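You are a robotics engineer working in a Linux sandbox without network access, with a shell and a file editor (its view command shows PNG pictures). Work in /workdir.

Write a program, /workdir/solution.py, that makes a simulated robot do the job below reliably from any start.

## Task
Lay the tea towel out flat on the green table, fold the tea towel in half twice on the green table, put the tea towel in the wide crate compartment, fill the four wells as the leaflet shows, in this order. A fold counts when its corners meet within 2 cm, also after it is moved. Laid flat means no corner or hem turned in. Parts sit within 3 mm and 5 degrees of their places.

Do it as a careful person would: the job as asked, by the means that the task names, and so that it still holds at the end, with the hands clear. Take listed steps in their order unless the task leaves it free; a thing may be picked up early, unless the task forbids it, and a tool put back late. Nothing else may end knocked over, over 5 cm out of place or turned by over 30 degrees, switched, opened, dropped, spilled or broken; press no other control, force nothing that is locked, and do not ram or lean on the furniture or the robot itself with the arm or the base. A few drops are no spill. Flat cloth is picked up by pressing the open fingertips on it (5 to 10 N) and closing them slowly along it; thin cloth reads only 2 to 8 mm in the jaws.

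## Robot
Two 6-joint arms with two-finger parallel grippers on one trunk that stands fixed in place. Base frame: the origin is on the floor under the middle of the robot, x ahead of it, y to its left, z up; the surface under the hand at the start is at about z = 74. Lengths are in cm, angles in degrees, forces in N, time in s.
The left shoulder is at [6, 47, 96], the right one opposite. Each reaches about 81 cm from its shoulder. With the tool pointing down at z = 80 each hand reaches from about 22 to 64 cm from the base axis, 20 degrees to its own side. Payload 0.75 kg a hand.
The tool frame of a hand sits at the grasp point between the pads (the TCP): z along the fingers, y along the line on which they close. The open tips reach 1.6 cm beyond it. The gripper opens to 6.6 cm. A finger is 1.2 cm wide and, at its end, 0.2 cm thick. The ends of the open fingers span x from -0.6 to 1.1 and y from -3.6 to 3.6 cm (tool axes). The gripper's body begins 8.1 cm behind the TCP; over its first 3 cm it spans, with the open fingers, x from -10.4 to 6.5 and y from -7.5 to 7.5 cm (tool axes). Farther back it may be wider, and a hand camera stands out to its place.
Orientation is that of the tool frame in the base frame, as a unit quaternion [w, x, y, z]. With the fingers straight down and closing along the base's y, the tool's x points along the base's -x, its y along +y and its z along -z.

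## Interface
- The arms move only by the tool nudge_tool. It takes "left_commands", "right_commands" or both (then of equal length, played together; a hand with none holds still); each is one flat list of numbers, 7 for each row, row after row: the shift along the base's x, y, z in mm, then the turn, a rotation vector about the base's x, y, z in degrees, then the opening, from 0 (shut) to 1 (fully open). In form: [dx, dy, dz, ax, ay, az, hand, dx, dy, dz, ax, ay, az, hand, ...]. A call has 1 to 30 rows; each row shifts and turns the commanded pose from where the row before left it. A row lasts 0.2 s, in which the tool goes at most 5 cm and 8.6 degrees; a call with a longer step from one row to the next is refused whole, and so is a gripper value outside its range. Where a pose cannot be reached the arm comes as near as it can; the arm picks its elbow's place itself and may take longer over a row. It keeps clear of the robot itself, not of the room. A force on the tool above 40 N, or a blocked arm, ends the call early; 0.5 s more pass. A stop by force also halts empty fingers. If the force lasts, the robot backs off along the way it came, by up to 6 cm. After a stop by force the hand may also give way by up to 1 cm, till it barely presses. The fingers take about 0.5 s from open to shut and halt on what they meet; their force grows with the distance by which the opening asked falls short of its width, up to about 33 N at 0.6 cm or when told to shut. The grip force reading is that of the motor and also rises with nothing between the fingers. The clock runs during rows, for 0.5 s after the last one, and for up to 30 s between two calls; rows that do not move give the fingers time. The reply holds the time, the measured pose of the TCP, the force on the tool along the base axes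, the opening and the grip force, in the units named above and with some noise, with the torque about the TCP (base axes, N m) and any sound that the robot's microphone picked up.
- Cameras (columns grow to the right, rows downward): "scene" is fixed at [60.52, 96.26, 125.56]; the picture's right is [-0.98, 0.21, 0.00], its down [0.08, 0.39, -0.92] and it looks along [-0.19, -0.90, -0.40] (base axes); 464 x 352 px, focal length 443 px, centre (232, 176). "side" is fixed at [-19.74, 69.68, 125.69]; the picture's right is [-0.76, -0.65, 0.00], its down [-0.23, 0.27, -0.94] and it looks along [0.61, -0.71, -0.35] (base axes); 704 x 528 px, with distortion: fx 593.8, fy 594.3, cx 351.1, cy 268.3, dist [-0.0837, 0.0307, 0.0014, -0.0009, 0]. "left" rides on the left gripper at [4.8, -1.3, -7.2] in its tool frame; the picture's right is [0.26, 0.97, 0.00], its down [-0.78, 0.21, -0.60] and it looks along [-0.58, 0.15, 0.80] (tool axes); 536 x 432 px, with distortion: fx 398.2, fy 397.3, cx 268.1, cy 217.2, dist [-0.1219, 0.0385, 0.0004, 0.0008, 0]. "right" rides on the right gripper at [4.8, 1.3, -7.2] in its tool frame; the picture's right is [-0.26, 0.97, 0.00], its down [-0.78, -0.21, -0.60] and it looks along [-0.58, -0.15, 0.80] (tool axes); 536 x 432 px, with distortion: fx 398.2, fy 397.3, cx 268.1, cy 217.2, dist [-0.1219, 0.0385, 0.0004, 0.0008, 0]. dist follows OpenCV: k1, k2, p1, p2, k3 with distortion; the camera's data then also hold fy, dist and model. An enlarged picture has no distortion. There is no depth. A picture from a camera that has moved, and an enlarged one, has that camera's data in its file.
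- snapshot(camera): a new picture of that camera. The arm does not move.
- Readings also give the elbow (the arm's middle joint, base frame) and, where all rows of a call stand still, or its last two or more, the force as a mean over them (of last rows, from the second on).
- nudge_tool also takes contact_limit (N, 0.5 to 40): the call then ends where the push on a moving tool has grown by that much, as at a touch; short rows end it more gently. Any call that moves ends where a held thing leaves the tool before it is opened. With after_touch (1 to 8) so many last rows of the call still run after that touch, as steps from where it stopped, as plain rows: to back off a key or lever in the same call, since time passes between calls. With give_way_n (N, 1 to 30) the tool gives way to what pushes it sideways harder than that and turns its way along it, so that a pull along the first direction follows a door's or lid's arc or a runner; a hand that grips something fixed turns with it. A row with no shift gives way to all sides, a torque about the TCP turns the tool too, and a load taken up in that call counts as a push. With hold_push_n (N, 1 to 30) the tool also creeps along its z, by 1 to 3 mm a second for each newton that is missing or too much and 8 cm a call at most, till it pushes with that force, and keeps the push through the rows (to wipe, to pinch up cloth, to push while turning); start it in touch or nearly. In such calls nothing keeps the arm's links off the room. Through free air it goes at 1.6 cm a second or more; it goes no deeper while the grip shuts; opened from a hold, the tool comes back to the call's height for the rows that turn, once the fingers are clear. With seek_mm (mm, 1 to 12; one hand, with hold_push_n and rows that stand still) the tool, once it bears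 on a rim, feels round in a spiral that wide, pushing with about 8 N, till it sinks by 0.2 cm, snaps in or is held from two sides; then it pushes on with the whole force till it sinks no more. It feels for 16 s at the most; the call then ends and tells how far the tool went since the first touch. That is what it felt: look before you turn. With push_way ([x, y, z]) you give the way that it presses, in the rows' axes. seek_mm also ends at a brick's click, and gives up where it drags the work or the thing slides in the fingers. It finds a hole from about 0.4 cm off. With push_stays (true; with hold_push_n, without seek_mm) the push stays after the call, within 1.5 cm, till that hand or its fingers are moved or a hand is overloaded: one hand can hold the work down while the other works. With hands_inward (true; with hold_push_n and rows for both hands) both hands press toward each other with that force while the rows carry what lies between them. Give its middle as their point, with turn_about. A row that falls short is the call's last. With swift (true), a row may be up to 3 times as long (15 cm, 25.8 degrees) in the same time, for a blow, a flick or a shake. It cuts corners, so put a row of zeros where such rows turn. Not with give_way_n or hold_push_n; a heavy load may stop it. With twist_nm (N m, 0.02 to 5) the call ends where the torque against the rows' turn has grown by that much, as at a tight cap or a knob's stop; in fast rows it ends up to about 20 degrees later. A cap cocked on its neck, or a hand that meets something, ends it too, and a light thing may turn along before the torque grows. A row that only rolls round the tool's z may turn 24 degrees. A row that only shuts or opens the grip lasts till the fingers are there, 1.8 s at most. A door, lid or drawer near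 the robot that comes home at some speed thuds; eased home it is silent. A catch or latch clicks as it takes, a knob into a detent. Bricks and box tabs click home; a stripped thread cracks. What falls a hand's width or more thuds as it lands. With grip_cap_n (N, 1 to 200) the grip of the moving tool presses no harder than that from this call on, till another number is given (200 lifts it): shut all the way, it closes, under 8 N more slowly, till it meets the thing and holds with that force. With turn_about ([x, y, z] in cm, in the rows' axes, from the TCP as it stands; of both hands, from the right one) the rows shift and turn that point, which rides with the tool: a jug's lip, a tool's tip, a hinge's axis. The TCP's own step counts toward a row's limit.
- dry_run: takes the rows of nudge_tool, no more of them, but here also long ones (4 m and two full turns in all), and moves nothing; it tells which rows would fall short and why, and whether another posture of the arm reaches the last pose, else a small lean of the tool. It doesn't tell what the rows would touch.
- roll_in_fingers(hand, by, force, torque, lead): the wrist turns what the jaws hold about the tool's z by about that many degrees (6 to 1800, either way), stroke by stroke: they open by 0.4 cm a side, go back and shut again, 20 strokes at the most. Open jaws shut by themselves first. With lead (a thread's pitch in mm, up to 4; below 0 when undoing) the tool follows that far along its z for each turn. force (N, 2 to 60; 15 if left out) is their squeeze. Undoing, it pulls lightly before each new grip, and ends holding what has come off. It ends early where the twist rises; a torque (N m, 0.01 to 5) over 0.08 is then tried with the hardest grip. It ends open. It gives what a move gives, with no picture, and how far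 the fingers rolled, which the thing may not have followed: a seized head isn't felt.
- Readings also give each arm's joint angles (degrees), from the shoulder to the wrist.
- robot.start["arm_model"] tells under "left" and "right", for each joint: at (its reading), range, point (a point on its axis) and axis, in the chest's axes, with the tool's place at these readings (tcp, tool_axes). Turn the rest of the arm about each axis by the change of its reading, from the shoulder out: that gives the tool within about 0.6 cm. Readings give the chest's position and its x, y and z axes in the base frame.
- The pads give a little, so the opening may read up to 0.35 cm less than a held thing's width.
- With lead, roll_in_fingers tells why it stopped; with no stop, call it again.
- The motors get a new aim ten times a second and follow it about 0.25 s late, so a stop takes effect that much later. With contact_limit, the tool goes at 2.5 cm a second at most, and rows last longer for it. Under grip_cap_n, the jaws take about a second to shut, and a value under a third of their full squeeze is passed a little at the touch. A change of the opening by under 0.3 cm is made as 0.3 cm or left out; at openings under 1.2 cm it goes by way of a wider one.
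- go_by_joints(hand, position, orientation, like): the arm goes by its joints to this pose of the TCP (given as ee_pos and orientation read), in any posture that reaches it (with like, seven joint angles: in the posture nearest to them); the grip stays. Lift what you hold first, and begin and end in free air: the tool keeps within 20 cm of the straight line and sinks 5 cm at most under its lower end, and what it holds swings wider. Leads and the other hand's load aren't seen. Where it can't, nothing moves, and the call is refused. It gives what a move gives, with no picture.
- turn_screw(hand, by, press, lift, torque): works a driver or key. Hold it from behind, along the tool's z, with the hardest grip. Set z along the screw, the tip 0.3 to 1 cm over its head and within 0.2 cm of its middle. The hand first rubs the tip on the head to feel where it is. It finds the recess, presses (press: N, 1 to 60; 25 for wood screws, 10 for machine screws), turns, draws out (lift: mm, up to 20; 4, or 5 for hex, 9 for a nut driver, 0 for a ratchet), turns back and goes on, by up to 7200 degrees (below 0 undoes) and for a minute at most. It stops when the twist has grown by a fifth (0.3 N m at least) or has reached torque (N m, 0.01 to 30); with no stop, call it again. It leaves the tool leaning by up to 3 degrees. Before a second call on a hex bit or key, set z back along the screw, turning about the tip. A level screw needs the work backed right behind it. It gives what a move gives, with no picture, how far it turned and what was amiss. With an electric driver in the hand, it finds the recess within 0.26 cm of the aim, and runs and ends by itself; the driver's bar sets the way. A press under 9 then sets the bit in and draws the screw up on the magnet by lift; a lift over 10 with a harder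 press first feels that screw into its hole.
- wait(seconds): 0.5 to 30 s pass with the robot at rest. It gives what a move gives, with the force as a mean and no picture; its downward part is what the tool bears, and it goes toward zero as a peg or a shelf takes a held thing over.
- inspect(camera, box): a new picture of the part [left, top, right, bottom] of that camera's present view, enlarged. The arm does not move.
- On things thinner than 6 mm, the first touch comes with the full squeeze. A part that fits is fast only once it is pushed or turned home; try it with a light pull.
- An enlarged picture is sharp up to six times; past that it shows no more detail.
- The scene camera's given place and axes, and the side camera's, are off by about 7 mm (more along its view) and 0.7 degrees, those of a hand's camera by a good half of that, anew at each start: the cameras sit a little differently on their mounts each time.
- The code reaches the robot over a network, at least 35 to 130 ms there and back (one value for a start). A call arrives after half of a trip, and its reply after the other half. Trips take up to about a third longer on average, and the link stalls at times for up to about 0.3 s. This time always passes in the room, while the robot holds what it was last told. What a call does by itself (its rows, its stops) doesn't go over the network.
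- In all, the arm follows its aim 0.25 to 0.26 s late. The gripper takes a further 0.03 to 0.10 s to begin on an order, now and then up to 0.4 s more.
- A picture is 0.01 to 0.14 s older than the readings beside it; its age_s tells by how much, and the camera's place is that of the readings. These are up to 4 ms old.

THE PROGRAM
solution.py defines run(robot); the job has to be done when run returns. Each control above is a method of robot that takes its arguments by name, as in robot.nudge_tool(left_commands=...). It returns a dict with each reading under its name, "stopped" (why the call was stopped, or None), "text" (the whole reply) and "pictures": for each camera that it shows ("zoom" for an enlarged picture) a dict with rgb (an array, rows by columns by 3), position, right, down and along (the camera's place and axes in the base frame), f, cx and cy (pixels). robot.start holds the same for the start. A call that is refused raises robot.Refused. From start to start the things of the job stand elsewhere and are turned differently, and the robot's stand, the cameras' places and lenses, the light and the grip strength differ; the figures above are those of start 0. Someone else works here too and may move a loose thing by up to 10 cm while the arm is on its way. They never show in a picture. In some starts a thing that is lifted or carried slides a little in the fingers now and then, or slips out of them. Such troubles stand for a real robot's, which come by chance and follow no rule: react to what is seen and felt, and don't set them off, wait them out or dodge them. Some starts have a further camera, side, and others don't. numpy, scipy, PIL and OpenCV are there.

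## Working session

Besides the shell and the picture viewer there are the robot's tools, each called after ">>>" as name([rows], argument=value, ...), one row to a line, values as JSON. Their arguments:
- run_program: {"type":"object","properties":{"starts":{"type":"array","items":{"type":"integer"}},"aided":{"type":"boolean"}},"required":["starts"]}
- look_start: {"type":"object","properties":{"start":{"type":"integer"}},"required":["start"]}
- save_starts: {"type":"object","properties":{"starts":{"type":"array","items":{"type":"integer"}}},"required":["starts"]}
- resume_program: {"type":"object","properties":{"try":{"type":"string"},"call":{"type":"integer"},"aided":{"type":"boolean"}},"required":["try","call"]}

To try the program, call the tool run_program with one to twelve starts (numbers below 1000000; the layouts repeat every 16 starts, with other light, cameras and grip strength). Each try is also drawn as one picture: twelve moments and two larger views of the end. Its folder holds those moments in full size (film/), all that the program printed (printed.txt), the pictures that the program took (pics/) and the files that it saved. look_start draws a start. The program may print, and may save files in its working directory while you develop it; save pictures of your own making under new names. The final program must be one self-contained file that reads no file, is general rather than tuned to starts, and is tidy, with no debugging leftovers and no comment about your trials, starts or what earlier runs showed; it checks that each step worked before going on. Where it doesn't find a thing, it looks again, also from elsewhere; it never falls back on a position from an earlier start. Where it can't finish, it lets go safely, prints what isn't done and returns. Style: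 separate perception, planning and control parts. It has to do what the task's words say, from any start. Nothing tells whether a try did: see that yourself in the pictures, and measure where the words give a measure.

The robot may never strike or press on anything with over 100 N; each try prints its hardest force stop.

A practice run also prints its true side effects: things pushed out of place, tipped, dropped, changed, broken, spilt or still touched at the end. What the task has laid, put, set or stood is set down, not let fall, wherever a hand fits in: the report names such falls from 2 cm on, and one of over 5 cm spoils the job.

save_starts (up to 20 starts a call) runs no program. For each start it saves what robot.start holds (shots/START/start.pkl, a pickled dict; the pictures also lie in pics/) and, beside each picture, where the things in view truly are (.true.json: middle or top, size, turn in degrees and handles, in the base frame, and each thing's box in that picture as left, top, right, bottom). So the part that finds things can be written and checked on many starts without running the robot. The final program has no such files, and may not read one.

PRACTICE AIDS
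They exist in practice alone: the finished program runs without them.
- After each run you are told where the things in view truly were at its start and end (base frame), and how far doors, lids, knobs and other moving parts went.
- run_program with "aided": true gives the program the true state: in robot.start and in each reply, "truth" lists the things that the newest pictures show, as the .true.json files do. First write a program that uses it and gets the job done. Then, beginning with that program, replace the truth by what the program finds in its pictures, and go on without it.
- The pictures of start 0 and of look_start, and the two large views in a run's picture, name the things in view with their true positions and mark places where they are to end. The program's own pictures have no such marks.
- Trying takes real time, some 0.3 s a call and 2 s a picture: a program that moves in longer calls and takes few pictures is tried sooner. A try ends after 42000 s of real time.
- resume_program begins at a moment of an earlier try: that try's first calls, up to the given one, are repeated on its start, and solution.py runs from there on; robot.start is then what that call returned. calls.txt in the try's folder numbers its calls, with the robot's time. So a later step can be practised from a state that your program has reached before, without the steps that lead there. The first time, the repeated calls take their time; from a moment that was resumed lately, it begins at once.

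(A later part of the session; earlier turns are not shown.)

```bash
cd /workdir; cat src/g_rig.py
```

```text
# ======================================================================================
# Control
# ======================================================================================

GRIP_FORCE = 15
CLOTH_Z = TABLE_Z + 0.2
# The most that the jaws read on a ridge of a single layer, and on the folded towel's end if it lies straight in them.
RIDGE_THICKNESS, END_THICKNESS = 0.3, 0.7


class Rig:
    """Moves the hands to true poses, making up for joint errors, sag and friction."""

    ROW_TIME = 0.2

    def __init__(self, robot):
        self.robot = robot
        self.reading = robot.start
        self.arms = {h: Arm(h, robot.start) for h in HANDS}
        self.blocks = [STAND]
        self.width = {h: JAW_SPAN for h in HANDS}
        self.push = {h: 0.0 for h in HANDS}
        self.goal, self.aim, self.drag, self.pivot = {}, {}, {}, {}
        for hand in HANDS:
            self.drag[hand] = np.zeros(6)
            self.resync(hand)

    # ---- readings

    def read_joints(self, hand):
        return np.array(self.reading[hand + "_joint angles"], float)[Arm.JOINTS]

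    def joints(self, hand):
        q = self.read_joints(hand)
        return q + self.arms[hand].offset(q)

    def pose(self, hand):
        return self.arms[hand].forward(self.joints(hand))

    def opening(self, hand):
        return self.reading[hand + "_opening"]

    def force(self, hand):
        return np.array(self.reading[hand + "_force"], float)

    def look(self, hand):
        picture = self.robot.snapshot(camera=hand)["pictures"][hand]
        return View(picture, self.arms[hand], self.read_joints(hand), self.opening(hand))

    # ---- moving

    def aim_for(self, hand, q):
        """The pose to ask for so that the joints come to rest at the true angles q."""
        arm = self.arms[hand]
        return arm.forward(q - arm.offset(q) - arm.rest_error(q, self.drag[hand], self.push[hand]))

    def resync(self, hand):
        """Take the motors' aim anew from where the hand rests."""
        self.goal[hand] = self.pivot[hand] = self.joints(hand)
        self.aim[hand] = self.aim_for(hand, self.goal[hand])

    def target(self, hand):
        """The true pose that the hand was last sent to."""
        return self.arms[hand].forward(self.goal[hand])

    def next_row(self, hand, q, width, push):
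        """The row that takes the hand on to the joint angles q."""
        self.push[hand] = push
        moved = q - self.pivot[hand]
        self.drag[hand] = np.where(abs(moved) > 0.2, np.sign(moved), self.drag[hand])
        self.pivot[hand] = np.where(moved * self.drag[hand] > 0, q, self.pivot[hand])
        before, after = self.aim[hand], self.aim_for(hand, q)
        after = blend(before, after, 1 / max(1.0, pose_gap(before, after, 4.9, 8.4)))
        self.goal[hand], self.aim[hand], self.width[hand] = q, after, width
        return [*(after.p - before.p) * 10, *turn_vector(after.R @ before.R.T), min(1.0, width / JAW_SPAN)]

    def play(self, tracks, widths=None, pushes=None, **options):
        """Run rows of joint angles, jaw widths and downward pushes per hand; False if cut short."""
        count = max(len(track) for track in tracks.values())
        for first in range(0, count, 30):
            commands = {}
            for hand, track in tracks.items():
                columns = track, (widths or {}).get(hand, [self.width[hand]]), (pushes or {}).get(hand, [0.0])
                rows = [self.next_row(hand, *(column[min(i, len(column) - 1)] for column in columns))
                        for i in range(first, min(first + 30, count))]
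                commands[hand + "_commands"] = [float(x) for row in rows for x in row]
            self.reading = self.robot.nudge_tool(**commands, **options)
            if self.reading["stopped"] or "out of reach" in self.reading["text"]:
                for hand in tracks:
                    self.push[hand] = 0.0
                    self.resync(hand)
                return False
        return True

    def track(self, hand, poses, counts, by_joints=False):
        """Joint angles row by row, from the hand's goal through the poses."""
        arm, track = self.arms[hand], []
        q, pose = self.goal[hand], self.target(hand)
        for goal, count in zip(poses, counts):
            end = arm.inverse(goal, -6)
            for share in np.arange(1, count + 1) / count:
                if by_joints and end is not None:
                    track.append(q + (end - q) * share)
                else:
                    track.append(arm.inverse(blend(pose, goal, share), -6))
            if any(step is None for step in track) or (by_joints and abs(end - q).max() > 200):
                raise Failure(f"the {hand} hand cannot reach {np.round(goal.p)}")
            q, pose = end, goal
        return track

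    def follow(self, fine, speed, widths=None, ease=True, calm=False, **options):
        """Run finely stepped joint tracks at speed cm/s; calm ones do not set hanging cloth swinging."""
        step, rows = min(speed * self.ROW_TIME, 3.6), 1e-6
        for hand, joints in fine.items():
            poses = [self.arms[hand].forward(q) for q in joints]
            gaps = [pose_gap(a, b, step, min(6.5, 2 + 2 * step)) for a, b in zip(poses, poses[1:])]
            rows = np.maximum(rows, np.maximum(gaps, abs(np.diff(joints, axis=0)).max(1) / 11))
        clock = np.r_[0, np.cumsum(rows)]
        times = np.linspace(0, clock[-1], math.ceil(clock[-1]) + 1)
        times = np.r_[times[1:-1], times[-1] - times[1] * np.array([0.35, 0.08] * (ease and not calm) + [0])]
        times = np.pad(times, 3 * calm, constant_values=(0, times[-1]))
        window = np.ones(4) / 4 if calm else np.ones(1)
        tracks = {h: list(np.array([np.convolve(np.interp(times, clock, q), window, "valid") for q in joints.T]).T)
                  for h, joints in fine.items()}
        return self.play(tracks, {h: [w] for h, w in (widths or {}).items()}, **options)

    def move(self, paths, speed=15.0, by_joints=False, **options):
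        """Move the hands together through their poses (one or a list per hand)."""
        paths = {h: [p] if isinstance(p, Pose) else list(p) for h, p in paths.items()}
        counts = np.max([[1 + int(pose_gap(a, b, 1.5, 4)) for a, b in zip([self.target(h)] + poses, poses)]
                         for h, poses in paths.items()], axis=0)
        fine = {h: np.array([self.goal[h]] + self.track(h, poses, counts, by_joints)) for h, poses in paths.items()}
        return self.follow(fine, speed, **options)

    def travel(self, goals, widths=None, speed=20.0, ease=True):
        """Take hands to poses by a free way; an empty hand that is in the way goes home."""
        ends = {h: self.arms[h].inverse(pose, -2) for h, pose in goals.items()}
        if any(q is None for q in ends.values()):
            raise Failure("a hand cannot reach its goal")
        stages = plan_travel(self.arms, self.goal, ends, self.blocks, [h for h in HANDS if h in goals or self.width[h] > 0.1])
        for stage in stages:
            last = stage is stages[-1]
            if not self.follow(stage, speed, widths, ease and last) and not last:
                raise Failure("a hand was stopped on its way")

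    def settle(self, hands, tolerance=0.15, tries=3):
        """Correct what the hands, in free air, are still off their goals."""
        for _ in range(tries):
            goals = {h: self.goal[h] for h in hands if norm(self.pose(h).p - self.target(h).p) > tolerance}
            if not goals:
                return
            for hand in goals:
                self.resync(hand)
            self.play({h: [q, q] for h, q in goals.items()})

    def jaws(self, widths, rows=2, goals=None, **options):
        """Open or shut the jaws evenly over so many rows, while the hands go on to goals."""
        goals = {h: (goals or {}).get(h, raised(self.target(h), 0.02)) for h in widths}
        tracks = {h: self.track(h, [goals[h]], [rows + 1]) for h in widths}
        ramps = {h: np.linspace(self.width[h], w, rows + 1)[1:] for h, w in widths.items()}
        return self.play(tracks, ramps, **options)

    def tips(self):
        return {h: tip_of(self.target(h)) for h in HANDS}

    # ---- cloth

    def press(self, poses, push, starts=None):
        """Set the fingertips down with a push; returns how far above their poses they stop."""
        self.move(starts or {h: raised(pose, 1.2) for h, pose in poses.items()}, 8)
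        self.settle(poses, 0.2, 2)
        self.play({h: self.track(h, [pose, pose], [3, 3]) for h, pose in poses.items()}, None,
                  {h: [0, 0, 0, push / 2, push] for h in poses})
        return {h: float(np.clip(self.pose(h).p[2] - pose.p[2], -0.5, 0.8)) for h, pose in poses.items()}

    def wipe(self, paths, push, widths=None, **options):
        """Take the pressed fingertips through poses, one a row."""
        self.play({h: self.track(h, poses, [1] * len(poses)) for h, poses in paths.items()}, widths,
                  {h: [push] for h in paths}, **options)

    def gather(self, pinches, push, rows=6):
        """Press the fingertips down, shut them along the table and lift them a little."""
        level = self.press({h: k.pose(k.width, CLOTH_Z) for h, k in pinches.items()}, push)
        widths = {h: [k.width, *np.linspace(k.width, 0, rows + 1), 0, 0] for h, k in pinches.items()}
        self.wipe({h: [k.pose(max(0.4, w), CLOTH_Z + level[h]) for w in widths[h][:-1]] for h, k in pinches.items()},
                  push, {h: steps[1:] for h, steps in widths.items()}, grip_cap_n=200)
        self.move({h: k.pose(0.4, CLOTH_Z + 2.5) for h, k in pinches.items()}, 7, ease=False)

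    def pinch(self, pinches, aim):
        """Pinch up the cloth where aim(view, pinch) says; a pinch that reads empty or too thick is made anew."""
        self.travel({h: k.pose(k.width, CLOTH_Z + 4) for h, k in pinches.items()}, {h: k.width for h, k in pinches.items()})
        push = 10.0
        for thickest in (RIDGE_THICKNESS, JAW_SPAN):
            for hand, pinch in pinches.items():
                pinch.spot = pinch.spot + pinch.out * aim(self.look(hand), pinch)
            self.gather(pinches, push)
            pinches = {h: k for h, k in pinches.items() if not self.holds([h]) or self.opening(h) > thickest}
            if not pinches:
                return
            push = 8.0 if self.holds(pinches) else 15.0
            self.unpinch(pinches, dict.fromkeys(pinches, 0.0))
        raise Failure("a pinch missed the towel")

    def unpinch(self, pinches, draws, lead=0.0, push=7.0, rows=6):
        """Set pinched ridges down from a lead farther out, open them along the table, and draw the cloth taut."""
        z, shares = CLOTH_Z, np.linspace(0, 1, rows + 1)[1:]
        level = self.press({h: k.pose(0.4, z) for h, k in pinches.items()}, push,
                           {h: k.pose(0.4, z + 1.6, k.out * lead) for h, k in pinches.items()})
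        widths = {h: 0.4 + (k.width - 0.4) * shares for h, k in pinches.items()}
        self.wipe({h: [k.pose(w, z + level[h]) for w in [0.4, *widths[h]]]
                   + [k.pose(k.width, z + level[h], draws[h] * t) for t in (0, 0.25, 0.5, 0.75, 1, 1)]
                   for h, k in pinches.items()}, push, widths)
        self.move({h: k.pose(k.width, z + 4, draws[h]) for h, k in pinches.items()}, 8)

    def smooth(self, hand, paths):
        """Wipe one hand's fingertips lightly along its path, while the other hand holds the cloth down."""
        self.travel({h: raised(poses[0], 3) for h, poses in paths.items()}, dict.fromkeys(HANDS, 1.0), ease=False)
        self.press({h: poses[0] for h, poses in paths.items() if h != hand}, 15)
        level = self.press({hand: paths[hand][0]}, 3)[hand]
        self.wipe({hand: [raised(pose, level) for pose in paths[hand][1:] + paths[hand][-1:]]}, 3)
        self.move({h: raised(self.target(h), 3) for h in HANDS}, 8, ease=False)

    def holds(self, hands, thickness=0.08):
        return all(self.opening(h) >= thickness for h in hands)

    def carry(self, pinches, stations, speed=None, **options):
        """Take pinched cloth through stations (a point and a turn per hand); one a row if no speed is given."""
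        paths = {h: [k.carried(*station[h]) for station in stations] for h, k in pinches.items()}
        for hand, pinch in pinches.items():
            pinch.turn = stations[-1][hand][1]
        for _ in range(3):
            if speed:
                done = self.move(paths, speed, by_joints=True, **options)
            else:
                done = self.play({h: self.track(h, poses, [1] * len(poses), True) for h, poses in paths.items()})
            if "force" in (self.reading["stopped"] or "") or not self.holds(pinches):
                raise Failure("the towel was lost or caught on its way")
            if done:
                return
            passed = np.argmin(sum(norm([pose.p for pose in poses] - self.target(h).p) for h, poses in paths.items()))
            paths = {h: poses[min(passed + 1, len(poses) - 1):] for h, poses in paths.items()}

    def let_go(self, pinches, width=3.5, rise=7.0):
        """Open the outer fingers only, and rise."""
        outs = {h: at_height(along(heading(k.out) + k.turn), 0.0) for h, k in pinches.items()}
        tips = {h: self.tips()[h] + outs[h] * (width / 2 - 0.2) for h in pinches}
        self.jaws({h: width for h in pinches}, 4, {h: k.carried(tips[h]) for h, k in pinches.items()})
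        self.move({h: k.carried(tips[h] + UP * rise) for h, k in pinches.items()}, 10, ease=False)

    def skid(self, hand, poses, width, push, hover=2.5):
        """Slide cloth over the table under the open fingertips."""
        self.travel(dict(HOME, **{hand: raised(poses[0], hover)}), {hand: width}, ease=False)
        level = self.press({hand: poses[0]}, push)[hand]
        self.wipe({hand: [raised(pose, level) for pose in poses[1:] + poses[-1:]]}, push)
        self.resync(hand)
        self.move({hand: raised(self.target(hand), hover + 0.5)}, 8, ease=False)

    def set_down_cloth(self):
        """Lower whatever cloth the hands hold, and open them."""
        tips = {h: tip for h, tip in self.tips().items() if self.width[h] < 0.1}
        if tips:
            clear = min(block.distance(at_height(tip, TABLE_Z + 3)) for block in self.blocks for tip in tips.values()) > 8
            drop = max(0, min(tip[2] for tip in tips.values()) - TABLE_Z - (5 if clear else 12))
            self.move({h: reaching(self.arms[h], tip - UP * drop, self.target(h).R, -2) for h, tip in tips.items()},
                      12, by_joints=True)
            self.jaws({h: JAW_SPAN for h in tips})

    # ---- items

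    def back_off(self, hand, way):
        """Draw the hand back along its fingers, if they are down among the things."""
        if tip_of(self.target(hand))[2] < CRUISE_Z - 3:
            self.move({hand: drawn_back(self.target(hand), way)}, 12, ease=False)

    def seek(self, hand):
        """Feel round with the held item for the hole below it, and push it home."""
        self.play({hand: [self.goal[hand]] * 3}, hold_push_n=6, seek_mm=5)
        self.resync(hand)

    def grip(self, hand, width):
        """Shut the jaws gently; True if they hold something about that wide."""
        self.jaws({hand: 0.0}, 2, grip_cap_n=GRIP_FORCE)
        self.play({hand: [self.goal[hand]] * 2})
        return abs(self.opening(hand) + 0.15 - width) < 0.5
```

```bash
cd /workdir; cat src/f_plan.py
```

```text
# ======================================================================================
# Planning
# ======================================================================================

CAMERA_PLACE = {"left": np.array([4.8, -1.3, -7.2]), "right": np.array([4.8, 1.3, -7.2])}
# The line of sight through the middle of the gap that the open fingers leave.
CAMERA_SIGHT = {"left": unit([-0.46, 0.15, 0.89]), "right": unit([-0.46, -0.15, 0.89])}
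FINGERTIP = np.array([0.25, 0.0, TIP_REACH])
CRUISE_Z = 87.0
PITCHES = sorted(range(-33, 43, 3), key=abs)
# The width of cloth that is gathered into a ridge by a corner, and its crest's place along the long and the short hem.
RIDGE_WIDTH, CORNER_CREST = 4.2, (2.3, 2.9)
# The same for the ridge on the towel's middle line, and its place from the towel's end.
CREASE_WIDTH, CREASE_INSET = 4.8, 2.0
# The web between the crate's two middle wells, by which it is moved.
WEB, WEB_WIDTH = np.array([-0.55, -10.55]), 4.2
HOME = {h: Pose(np.array([33.0, 38.0 * SIDE[h], 100.0]), tool_axes()) for h in HANDS}


def viewing_pose(hand, target, distance, R):
    return Pose(np.asarray(target, float) - R @ (CAMERA_SIGHT[hand] * distance + CAMERA_PLACE[hand]), R)


# Looks over the whole table from varied postures: x and y looked at, distance, yaw, pitch, roll.
SURVEY = {
    "left": [(37, 36, 46, 0, -20, 0), (62, 34, 46, 15, 4, 0), (58, 14, 46, -20, 8, -14), (48, 38, 34, -95, -14, 10),
             (34, 12, 38, -50, -20, 6), (46, -2, 40, -25, -2, -16), (48, 0, 32, -60, 8, 0), (46, -4, 44, -95, -4, 18),
             (44, -36, 60, -75, 26, 8), (62, -26, 56, -50, 30, -10)],
    "right": [(38, -8, 44, 25, -14, 16), (46, -8, 32, 45, 10, 0), (48, -8, 42, 75, 0, -6), (44, -34, 30, 80, -6, -14),
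              (44, -46, 36, 50, -14, 10), (46, -44, 44, 0, -10, 0), (46, -48, 40, -40, -4, -14), (44, -46, 28, 10, 0, -14),
              (66, -42, 44, 0, 26, 0), (62, -34, 46, 10, 16, 14)],
}


def survey_poses():
    return [{h: viewing_pose(h, (x, y, TABLE_Z + 2), distance, tool_axes(*angles))
             for h, (x, y, distance, *angles) in zip(HANDS, looks)} for looks in zip(*(SURVEY[h] for h in HANDS))]


def tip_pose(tip, R):
    return Pose(np.asarray(tip, float) - R @ FINGERTIP, R)


def tip_of(pose):
    return pose.p + pose.R @ FINGERTIP


def reaching(arm, tip, R, margin=3.0):
    """The fingertips at a point, the tool leaned from the axes R as little as reach demands."""
    axis = at_height(-across(unit((tip - arm.shoulder)[:2])), 0.0)
    for lean in range(0, 100, 2):
        pose = tip_pose(tip, turn_matrix(axis * lean) @ R)
        if arm.inverse(pose, margin) is not None:
            return pose
    raise Failure(f"the {arm.hand} hand cannot reach {np.round(tip)}")


# ---- keeping clear

class Block:
    """An obstacle: a box on the table whose near face may lean back."""

    def __init__(self, centre, yaw, half, top, slope=0.0):
        u, v, foot = at_height(along(yaw), 0.0), at_height(along(yaw + 90), 0.0), at_height(centre, TABLE_Z)
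        self.normals = np.array([u, v, -v, unit(UP * slope - u), UP])
        faces = [foot + u * half[0], foot + v * half[1], foot - v * half[1], foot - u * half[0], UP * top]
        self.offsets = (self.normals * faces).sum(1)

    def distance(self, points):
        beyond = points @ self.normals.T - self.offsets
        return norm(np.maximum(beyond, 0)) + np.minimum(beyond.max(-1), 0)


STAND = Block((0, 0), 0, (20, 100), 83.0)
# Balls that cover the gripper's body: x, y, z in the tool frame, and radius.
GRIPPER_BALLS = np.array([(0, 5.3, -10, 2.6), (0, -5.3, -10, 2.6), (0, 0, -11, 3.6), (-7.2, 0, -10.5, 3.3),
                          (-7.5, 0, -13.5, 3.3), (4.6, 0, -9, 2.6), (0, 0, -15.5, 4), (0, 0, -20, 4)])


def arm_balls(arm, q, width):
    """Centres and radii of balls that cover a hand and its forearm."""
    tool, (elbow, wrist) = arm.forward(q), arm.links(q)[4:]
    fingers = [(0.25, side * (width / 2 + h / 4), TIP_REACH - h, 0.6 + h / 4) for side in (1, -1) for h in (0.7, 2, 4, 6.5)]
    local = np.vstack([fingers, GRIPPER_BALLS])
    forearm = wrist + np.outer([0.2, 0.4, 0.6, 0.8], elbow - wrist)
    return np.vstack([tool.p + local[:, :3] @ tool.R.T, forearm]), np.r_[local[:, 3], [3.6] * 4]


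def gap_to_blocks(balls, blocks):
    return min((block.distance(balls[0]) - balls[1]).min() for block in blocks)


def gap_between(a, b):
    return (norm(a[0][:, None] - b[0]) - a[1][:, None] - b[1]).min()


def joint_tracks(routes):
    """Fine steps through each hand's list of joint angles, with the hands in step."""
    counts = 1 + np.max([abs(np.diff(route, axis=0)).max(1) for route in routes.values()], axis=0) // 3
    times = np.concatenate([[0]] + [i + np.arange(1, n + 1) / n for i, n in enumerate(counts)])
    return {h: np.array([np.interp(times, np.arange(len(route)), q) for q in np.transpose(route)]).T
            for h, route in routes.items()}


def plan_travel(arms, now, ends, blocks, free):
    """Joint tracks, stage by stage, that take hands over the things and past each other; free hands may make way."""
    def over(hand, q, z):
        pose = arms[hand].forward(q)
        if pose.p[2] >= z:
            return q
        return arms[hand].inverse(reaching(arms[hand], tip_of(raised(pose, z - pose.p[2])), pose.R, -2), -2)

    def gap(state, moving):
        balls = {h: arm_balls(arms[h], state[h], JAW_SPAN) for h in HANDS}
        return min([gap_between(*balls.values())]
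                   + [gap_to_blocks(balls[h], blocks) for h in moving if balls[h][0][0, 2] > CRUISE_Z - 4])

    def expand(stages, z):
        state, tracks, least = dict(now), [], 9.0
        for stage in stages:
            routes = {h: [state[h], over(h, state[h], z), over(h, q, z), q] for h, q in stage.items()}
            tracks.append(joint_tracks(routes))
            for i in range(2, len(next(iter(tracks[-1].values()))), 2):
                state.update({h: track[i] for h, track in tracks[-1].items()})
                least = min(least, gap(state, stage))
            state.update(stage)
        return least, tracks

    home = {h: arms[h].inverse(HOME[h]) for h in free}
    singly, aside = ([{h: q} for h, q in goals.items()] for goals in (ends, home))
    orders = [[ends], singly, singly[::-1]] if len(ends) == 2 else [[ends], [dict(home, **ends)]]
    orders += [[step, ends] for step in aside] + [[home, ends], aside + singly, aside[::-1] + singly[::-1]]
    best = (-math.inf, None)
    for z, stages in itertools.product((CRUISE_Z, CRUISE_Z + 8), orders):
        best = max(best, expand(stages, z), key=lambda plan: round(plan[0], 1))
        if best[0] >= 1.0:
            break
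    if best[0] < min(0.0, gap(now, HANDS)) - 1.0:
        raise Failure("there is no free way for the hands")
    return best[1]


def plan_look(arm, spot, distance, blocks, least_pitch=-24):
    """A clear pose from which a hand's camera looks at a spot as steeply as reach allows."""
    bearing = heading(spot[:2] - arm.shoulder[:2])
    for farther, pitch, swing in itertools.product(range(0, 31, 6), range(least_pitch, 49, 4), (0, -30, 30)):
        pose = viewing_pose(arm.hand, at_height(spot, TABLE_Z), distance + farther, tool_axes(bearing + swing, pitch))
        q = arm.inverse(pose, 2)
        if q is not None and pose.p[2] > CRUISE_Z - 2 and gap_to_blocks(arm_balls(arm, q, JAW_SPAN), blocks) > 2:
            return pose
    raise Failure(f"the {arm.hand} hand cannot look at {np.round(spot)}")


def plan_looks(arms, spots, distance, blocks):
    """Viewing poses for one hand or both, slanted enough to keep them apart."""
    for least_pitch in range(-24, 25, 8):
        poses = {h: plan_look(arms[h], np.asarray(spot), distance, blocks, least_pitch) for h, spot in spots.items()}
        balls = [arm_balls(arms[h], arms[h].inverse(pose), JAW_SPAN) for h, pose in poses.items()]
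        if len(balls) == 1 or gap_between(*balls) > 4:
            break
    return poses


# ---- sharing out the table

class Layout:
    """Where on the table the work is done."""

    def __init__(self, near_edge, left_edge, crate):
        self.near_edge, self.left_edge = near_edge, left_edge
        self.shift = max(0.0, near_edge - 23.5)
        crate_side = crate.p[1] + CRATE_SIZE[1] / 2
        self.hanging = np.array([44 + self.shift, max(-15.0, crate_side + 8.5)])
        self.towel_y = max(-3.0, crate_side + 31.5)
        self.lane_x = 38.0
        self.turntable = np.array([40 + self.shift, self.towel_y + 14])
        self.dock = np.array([42.5, min(left_edge - 36.5, 6.0)])
        self.handovers = np.array([[32, 0], [30, -4], [36, 0]]) + [self.shift, 0]
        self.clearings = np.array([[44, 16], [42, 26], [46, 6]])

    def room_from_towel(self, xy):
        """How far a place is from everything that the towel sweeps over."""
        x, y = xy[..., 0] - self.shift, xy[..., 1]
        return np.maximum(x - 67, np.minimum(x - 50, y - self.towel_y - 24.5))

    def parking_places(self, shoulder, taken):
        """Free places out of the towel's way, the handiest first."""
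        grid = np.array(list(itertools.product(np.arange(50, 78, 0.5), np.arange(self.left_edge - 4.5, 10, -0.5))))
        grid = grid[(self.room_from_towel(grid) > 3.5) & np.all([norm(grid - xy[:2]) > 7.5 for xy in taken], axis=0)]
        return grid[np.argsort(norm(grid - shoulder[:2]))]


def block_of(solid, pose):
    """The obstacle that a thing is."""
    yaw = heading(max(pose.R.T[:2], key=lambda axis: norm(axis[:2])))
    extent = solid.points @ pose.R.T @ rot(2, yaw)
    slope = LEAFLET_SIZE[0] / 2 / LEAFLET_SIZE[2] if solid is LEAFLET else 0.0
    return Block(pose.p, yaw, extent[:, :2].max(0), pose.p[2] + extent[:, 2].max(), slope)


# ---- pinching, sliding and carrying cloth

class Pinch:
    """One fingertip stands on the cloth at a spot, the other a width out from it, and they shut.

    With sweep 0 they meet in the middle; with sweep 1 only the outer finger moves.  The cloth
    is later to be turned by the angle goal.
    """

    def __init__(self, arm, spot, out, width, yaw, pitch, goal=0.0, sweep=0.0):
        self.arm, self.spot, self.out, self.width, self.yaw, self.pitch = arm, spot, out, width, yaw, pitch
        self.goal, self.sweep, self.turn = goal, sweep, 0.0
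        # For a pinch by a corner: the spot's place along its hems, and the way from the crest out to the bare table.
        self.insets = self.margin = None

    @property
    def crest(self):
        return self.spot + self.out * self.width / 2

    def pose(self, width, z, shift=0.0):
        """The hand with the jaws that wide and the fingertips at the height z."""
        R = tool_axes(self.yaw, self.pitch)
        middle = self.crest + shift - self.out * self.sweep * (self.width - width) / 2
        return tip_pose(at_height(middle, z + 0.6 * abs(R[2, 0])), R)

    def possible(self, blocks, draw=0.0):
        steps = (self.width, 0, 0.0), (0.4, 0, 0.0), (0.4, 2.5, 0.0), (self.width, 0, draw), (self.width, 4, draw)
        joints = [self.arm.inverse(self.pose(width, TABLE_Z + z, shift), 2) for width, z, shift in steps]
        return all(q is not None for q in joints) and gap_to_blocks(arm_balls(self.arm, joints[0], self.width), blocks) > 0.5

    @cached_property
    def balls(self):
        """The room that the hand takes when it has lifted the cloth."""
        return arm_balls(self.arm, self.arm.inverse(self.pose(0.4, TABLE_Z + 2.5)), 0.4)

    def carried(self, tip, turn=None):
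        """The hand with the pinched spot at a point, turned about the vertical since the pinch."""
        return reaching(self.arm, tip, tool_axes(self.yaw + (self.turn if turn is None else turn)))

    def undone_at(self, spot, draw):
        """The pinch whose reverse opens this one out from a spot, with room for a draw after it."""
        options = (Pinch(self.arm, spot, along(heading(self.out) + self.goal), self.width, self.yaw + self.goal, pitch, sweep=1.0)
                   for pitch in PITCHES)
        return cheapest(((abs(k.pitch), k) for k in options if k.possible([STAND], draw)), "set the towel down")


def pinch_options(arm, crest, out, width, goal, blocks):
    """The ways to make a pinch, with their costs; each leaves room to be aimed a little farther out or in."""
    bearing = heading(crest - arm.shoulder[:2])
    for flip in (90, -90):
        yaw = bearing + wrap(heading(out) + flip - bearing)
        roll = max(abs(yaw - bearing), abs(yaw + goal - bearing))
        options = (Pinch(arm, crest - out * width / 2, out, width, yaw, pitch, goal) for pitch in PITCHES)
        for pinch in itertools.islice((k for k in options if k.possible(blocks, out * np.sign(out @ along(bearing)))), 1):
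            yield abs(pinch.pitch) + 0.1 * roll + 2 * max(0, roll - 135), pinch


def cheapest(options, what):
    options = list(options)
    if not options:
        raise Failure(f"there is no way to {what}")
    return min(options, key=lambda option: option[0])[1]


def turn_between(start, end):
    """The turn from one heading to another, counter-clockwise unless the other way is under a quarter turn."""
    return (end - start + 90) % 360 - 90


def ridge_pinches(arm, corner, overlap, turn, bearing, blocks):
    """Pinches that raise a ridge beside a corner's long hem, with their costs.

    The cloth is later turned by about turn, so that this hem runs along the bearing.
    """
    hems, goal = np.array([corner.a, corner.b]), turn + wrap(bearing - heading(corner.a) - turn)
    for swing in (0, -12, 12, -24, 24):
        out = along(heading(-corner.b) + swing)
        for cost, pinch in pinch_options(arm, corner.p + CORNER_CREST @ hems, out, RIDGE_WIDTH, goal, blocks):
            pinch.insets, pinch.margin = hems @ (pinch.spot - corner.p), (CORNER_CREST[1] + overlap) / -(out @ corner.b)
            yield cost + abs(swing), pinch


def plan_hem_pinches(arms, hem, blocks):
    """Pinches on both corners of a hem that keep the hands apart, or None if they cannot reach them."""
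    turn = turn_between(heading(hem.corners["left"].p - hem.corners["right"].p), 90 if hem.long else 180)
    bearings = dict(zip(HANDS, (-90, 90) if hem.long else (-90, -115) if hem.side > 0 else (90, 90)))
    options = [ridge_pinches(arms[h], hem.corners[h], hem.overlaps[h], turn, bearings[h], blocks) for h in HANDS]
    pairs = [(a_cost + b_cost + 8 * max(0, 2 - gap), {"left": a, "right": b})
             for (a_cost, a), (b_cost, b) in itertools.product(*options) for gap in [gap_between(a.balls, b.balls)] if gap > 0]
    return cheapest(pairs, "pinch the towel's corners") if pairs else None


def plan_crease_pinch(arm, quad, blocks):
    """A pinch that raises the flat towel's middle line near one end."""
    crest = quad.ends[arm.hand] - quad.leftward * SIDE[arm.hand] * CREASE_INSET
    return cheapest(pinch_options(arm, crest, quad.away, CREASE_WIDTH, wrap(90 - heading(quad.leftward)), blocks),
                    "pinch the towel's middle")


class Sheet:
    """The towel held by both hands a span apart, the left one along a heading from the right and a drop lower."""

    def __init__(self, pinches, span, angle, drop=0.0):
        self.pinches, self.span, self.angle, self.drop = pinches, span, angle, drop

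    def station(self, middle, span, angle, share):
        """Each hand's point and turn."""
        return {h: (middle + at_height(along(angle) * span / 2 * SIDE[h], -self.drop * share * (h == "left")),
                    k.turn + (k.goal - k.turn) * share) for h, k in self.pinches.items()}

    def at(self, x, y, height):
        return self.station(np.array([x, y, TABLE_Z + height]), self.span, self.angle, 1.0)

    def hoisted(self, tips, x, y, height):
        """Stations that lift the towel from where the fingertips are, and turn it on the way."""
        start, gap = (tips["left"] + tips["right"]) / 2, (tips["left"] - tips["right"])[:2]
        way, span = np.array([x, y, TABLE_Z + height]) - start, min(norm(gap), self.span)
        return [self.station(start + way * [t * t, t * t, min(1, 1.3 * t)], span + (self.span - span) * min(1, 1.6 * t),
                             heading(gap) + turn_between(heading(gap), self.angle) * t, t) for t in np.linspace(0.1, 1, 10)]


def plan_hem(arms, towel, last_side, near_edge):
    """The hem to hang the towel by next, and the pull that would bring it within easy reach.

    A clear long hem saves a step; of the two, the one that was cast free last has the smoother corners.
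    A short hem on the robot's side takes a step more.
    """
    def cost(likeness, hem, pull):
        if hem.long:
            bonus = (1 + 0.4 * hem.side if likeness >= 9 else -2) - 3 * (hem.side == last_side)
        else:
            bonus = -2.5 * (hem.side < 0)
        return norm(pull) / 25 - likeness - bonus

    options = [(likeness, hem, plan_pull(arms, towel, hem, near_edge)) for likeness, hem in towel.hems()]
    return cheapest(((cost(*option), option[1:]) for option in options), "take the towel by a hem")


def plan_pull(arms, towel, hem, near_edge):
    """By how much the towel has to slide for both hands to reach a hem's corners with ease."""
    reaches = {"left": 55 if hem.long else 57, "right": 54}
    nearest = min(0.0, near_edge + 4 - towel.points[:, 0].min())
    shifts = np.array(list(itertools.product(np.arange(nearest, 10), range(-25, 26))))
    beyond = np.max([norm(hem.corners[h].p + shifts - arms[h].shoulder[:2]) - reaches[h] for h in HANDS], axis=0)
    return shifts[np.argmin(norm(shifts) + 4 * np.maximum(beyond, 0))]


def leading_spot(towel, way):
    """The spot well inside the towel's outline from which it is best pulled along that way."""
    spots = towel.points - towel.outward * 3.6
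    spots = spots[norm(spots[:, None] - towel.points).min(1) > 3.2]
    if len(spots) == 0:
        return towel.centre
    return spots[np.argmax((spots - towel.centre) @ way - abs((spots - towel.centre) @ across(way)))]


def plan_skid(arm, start, end, yaws, z):
    """Poses that take the fingertips along the table, turning from one yaw to the other."""
    count = 3 + int(max(norm(end - start) / 1.6, abs(yaws[1] - yaws[0]) / 5))
    for pitch in PITCHES:
        height = z + 0.6 * abs(math.sin(math.radians(pitch)))
        poses = [tip_pose(at_height(xy, height), tool_axes(yaw, pitch))
                 for xy, yaw in zip(np.linspace(start, end, count), np.linspace(*yaws, count))]
        if all(arm.inverse(raised(pose, lift), 2) is not None for pose in poses for lift in (0, 3)):
            return poses
    raise Failure(f"the {arm.hand} hand cannot slide the towel")


def plan_towel_slide(arms, towel, pull):
    """The hand that slides the heaped towel by as much of the pull as it can, and its poses."""
    start = leading_spot(towel, unit(pull))
    for end in (start + pull * share for share in (1.0, 0.8, 0.6, 0.4)):
        for hand in sorted(HANDS, key=lambda h: norm(np.array([start, end]) - arms[h].shoulder[:2]).max()):
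            yaw = heading((start + end) / 2 - arms[hand].shoulder[:2])
            with contextlib.suppress(Failure):
                return hand, plan_skid(arms[hand], start, end, (yaw, yaw), TABLE_Z + 0.6)
    raise Failure("the towel is out of reach")


def plan_smoothing(arms, hand, corner):
    """The poses of the hand that wipes a corner outward, and of the other, which holds the towel down far inside it."""
    inward, inside = unit(corner.a + corner.b), corner.p + corner.a * 28 + corner.b * 15
    ways = {h: (corner.p + inward * 8, corner.p - inward * 0.5) if h == hand else (inside, inside) for h in HANDS}
    return {h: plan_skid(arms[h], start, end, [heading(end - arms[h].shoulder[:2])] * 2, CLOTH_Z) for h, (start, end) in ways.items()}


class EndHold:
    """The poses of a hand that holds the folded towel's end by its faces, that deep in the jaws.

    The fingers are so far aside of the end's middle, and cross it at a skew, which lends the hand reach.
    """

    def __init__(self, arm, end, way, depth, aside=0.0, skew=0.0):
        self.arm, self.end, self.way, self.depth, self.skew = arm, end - across(way) * aside, way, depth, skew

    def at(self, beyond, height, roll):
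        """The fingertips so far along the way from where they have the cloth at that end, rolled as reach allows."""
        tip = at_height(self.end + self.way * (self.depth + beyond), TABLE_Z + height)
        poses = [tip_pose(tip, rot(2, heading(self.way) - 90) @ rot(0, roll + more) @ tool_axes(0, self.skew))
                 for more in sorted(range(-38, 39, 2), key=abs)]
        return next((pose for pose in poses if self.arm.inverse(pose, 1) is not None), poses[0])

    def along(self, *steps):
        return [self.at(*step) for step in steps]


def web_grip(crate):
    """The right hand with a finger in each of the crate's two middle wells."""
    return tip_pose(at_height(in_crate(crate, WEB), TABLE_Z + CRATE_SIZE[2] - 1.4), tool_axes(heading(crate.R[:, 0]) + 90))


# ---- carrying items

def moved_by(pose, local):
    return Pose(pose.p + pose.R @ local.p, pose.R @ local.R)


def relative(pose, frame):
    return Pose((pose.p - frame.p) @ frame.R, frame.R.T @ pose.R)


def standing(pose):
    return pose.R[2, 2] > 0.9


Grip = namedtuple("Grip", "tool width")


def grips_on(item, pose, for_well):
    """Ways to hold an item, as the tool's pose in its axes; a well needs an upright hand on the broad faces."""
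    yaws = range(0, 360, 15 if item.round else 180 if for_well else 90)
    leans = [0] if for_well else range(-54, 55, 6) if standing(pose) else range(-132, 133, 6)
    for R in itertools.starmap(tool_axes, itertools.product(yaws, leans)):
        width = item.size[0] if item.round else abs(R[:2, 1]) @ item.size[:2]
        if abs(pose.R[2] @ R[:, 1]) < (0.6 if item.round else 0.2) and pose.R[2] @ R[:, 2] < -0.58:
            if standing(pose):
                tip = UP * (item.size[2] / 2 - item.hold - 1.2 * (not for_well and R[2, 2] < -0.62))
            else:
                tip = R[:, 2] * 0.8 + pose.R[2] * max(0, TABLE_Z + 1.3 - pose.p[2])
            yield Grip(tip_pose(tip, R), width)


def jaw_width(grip):
    return min(JAW_SPAN, grip.width + 2.6)


def pose_cost(arm, pose, width, blocks):
    """How awkward a pose for taking or leaving an item is; infinite if it is not clear or out of reach."""
    joints = [arm.inverse(p, 0) for p in (pose, drawn_back(pose, 7))]
    if any(q is None for q in joints):
        return math.inf
    centres, radii = arm_balls(arm, joints[0], width)
    gap = gap_to_blocks((centres, radii), blocks)
    heights = centres[:, 2] - radii - TABLE_Z
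    if gap < 0.2 or heights[:8].min() < 0 or heights[8:].min() < 1:
        return math.inf
    roll = abs(joints[0][5] + joints[0][3] * math.cos(math.radians(joints[0][4])))
    lean, room = math.degrees(math.acos(np.clip(-pose.R[2, 2], -1, 1))), min(map(arm.room, joints))
    return lean + 0.08 * roll + 2 * max(0, roll - 140) + 8 * max(0, 2 - gap) + 15 * max(0, 2 - room)


def item_gap(item, pose, blocks):
    return gap_to_blocks((pose.p + item.points @ pose.R.T, 0.0), blocks)


def plan_carry(arm, item, grip, start, goal, blocks):
    """Tool poses that take an item, as low as is clear, from over its start to over its goal."""
    tools = [moved_by(pose, grip.tool) for pose in (start, goal)]
    bearings = [heading(tool.p - arm.shoulder) for tool in tools]
    turn = np.diff([b + wrap(heading(tool.R[:, 1]) - 90 - b) for b, tool in zip(bearings, tools)])[0]
    for lift in (2.5, 5.5, 9.5):
        z = max(start.p[2] + lift, TABLE_Z + item.size.max() / 2 + lift)
        ends = Pose(at_height(start.p, z), start.R), Pose(at_height(goal.p, z), rot(2, -turn) @ goal.R)
        shares = np.linspace(0, 1, 3 + int(norm(goal.p - start.p) / 4 + abs(turn) / 25))
        poses = [Pose(pose.p, rot(2, turn * t) @ pose.R) for t in shares for pose in [blend(*ends, t)]]
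        joints = [arm.inverse(moved_by(pose, grip.tool), 0) for pose in poses]
        if all(q is not None and gap_to_blocks(arm_balls(arm, q, grip.width), blocks) > 1 and item_gap(item, pose, blocks) > 0.8
               for q, pose in zip(joints, poses)) and abs(np.diff(joints, axis=0)).max() < 90:
            return [moved_by(pose, grip.tool) for pose in poses]
    return None


def plan_move(arm, item, start, goals, blocks, for_well=False):
    """The handiest grip and goal for moving an item, or None."""
    grips = grips_on(item, start, for_well)
    picks = [(pose_cost(arm, moved_by(start, grip.tool), jaw_width(grip), blocks) + 2 * grip.width, grip) for grip in grips]
    goals = [goal for goal in goals if for_well or item_gap(item, goal, blocks) > 1]
    best = (math.inf, None)
    for pick_cost, grip in sorted(picks, key=lambda pick: pick[0]):
        for goal in goals if pick_cost < best[0] else []:
            cost = pick_cost + pose_cost(arm, moved_by(goal, grip.tool), grip.width + 1.2, blocks)
            if cost < best[0] and plan_carry(arm, item, grip, start, goal, blocks):
                best = (cost, (grip, goal))
    return best[1]


def standing_at(item, xy):
    return [item.resting(xy, yaw) for yaw in range(0, 360, 15)]


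def lying_at(item, xy, pose, shoulder):
    """Poses in which an item that lies like this one has its top toward a shoulder, ready to be stood up."""
    turn = heading(shoulder[:2] - xy) - heading(pose.R[:, 2])
    return [item.resting(xy, turn + swing, pose.R) for swing in (0, -30, 30)]


def plan_drag(arm, pose, toward, blocks):
    """Poses that draw an item, lying where it cannot be gripped, into the clear under the fingertips."""
    yaw, angle = heading(pose.p - arm.shoulder), heading(toward - pose.p[:2])
    ways = [np.linspace(pose.p, pose.p + at_height(along(angle + swing), 0.0) * 8, 6) for swing in (0, 30, -30, 60, -60)]
    way = max(ways, key=lambda way: min(4.5, gap_to_blocks((way[2:], 0.0), blocks)))
    return plan_skid(arm, way[0, :2], way[-1, :2], (yaw, yaw), 2 * pose.p[2] - TABLE_Z)


def seated_in(item, crate):
    """The item's poses in its well."""
    centre = crate.p + crate.R @ at_height(item.well, (CRATE_SIZE[2] + item.size[2]) / 2 - WELL_DEPTH)
    return [Pose(centre, crate.R @ rot(2, yaw)) for yaw in (range(0, 360, 15) if item.round else (90, 270))]
```

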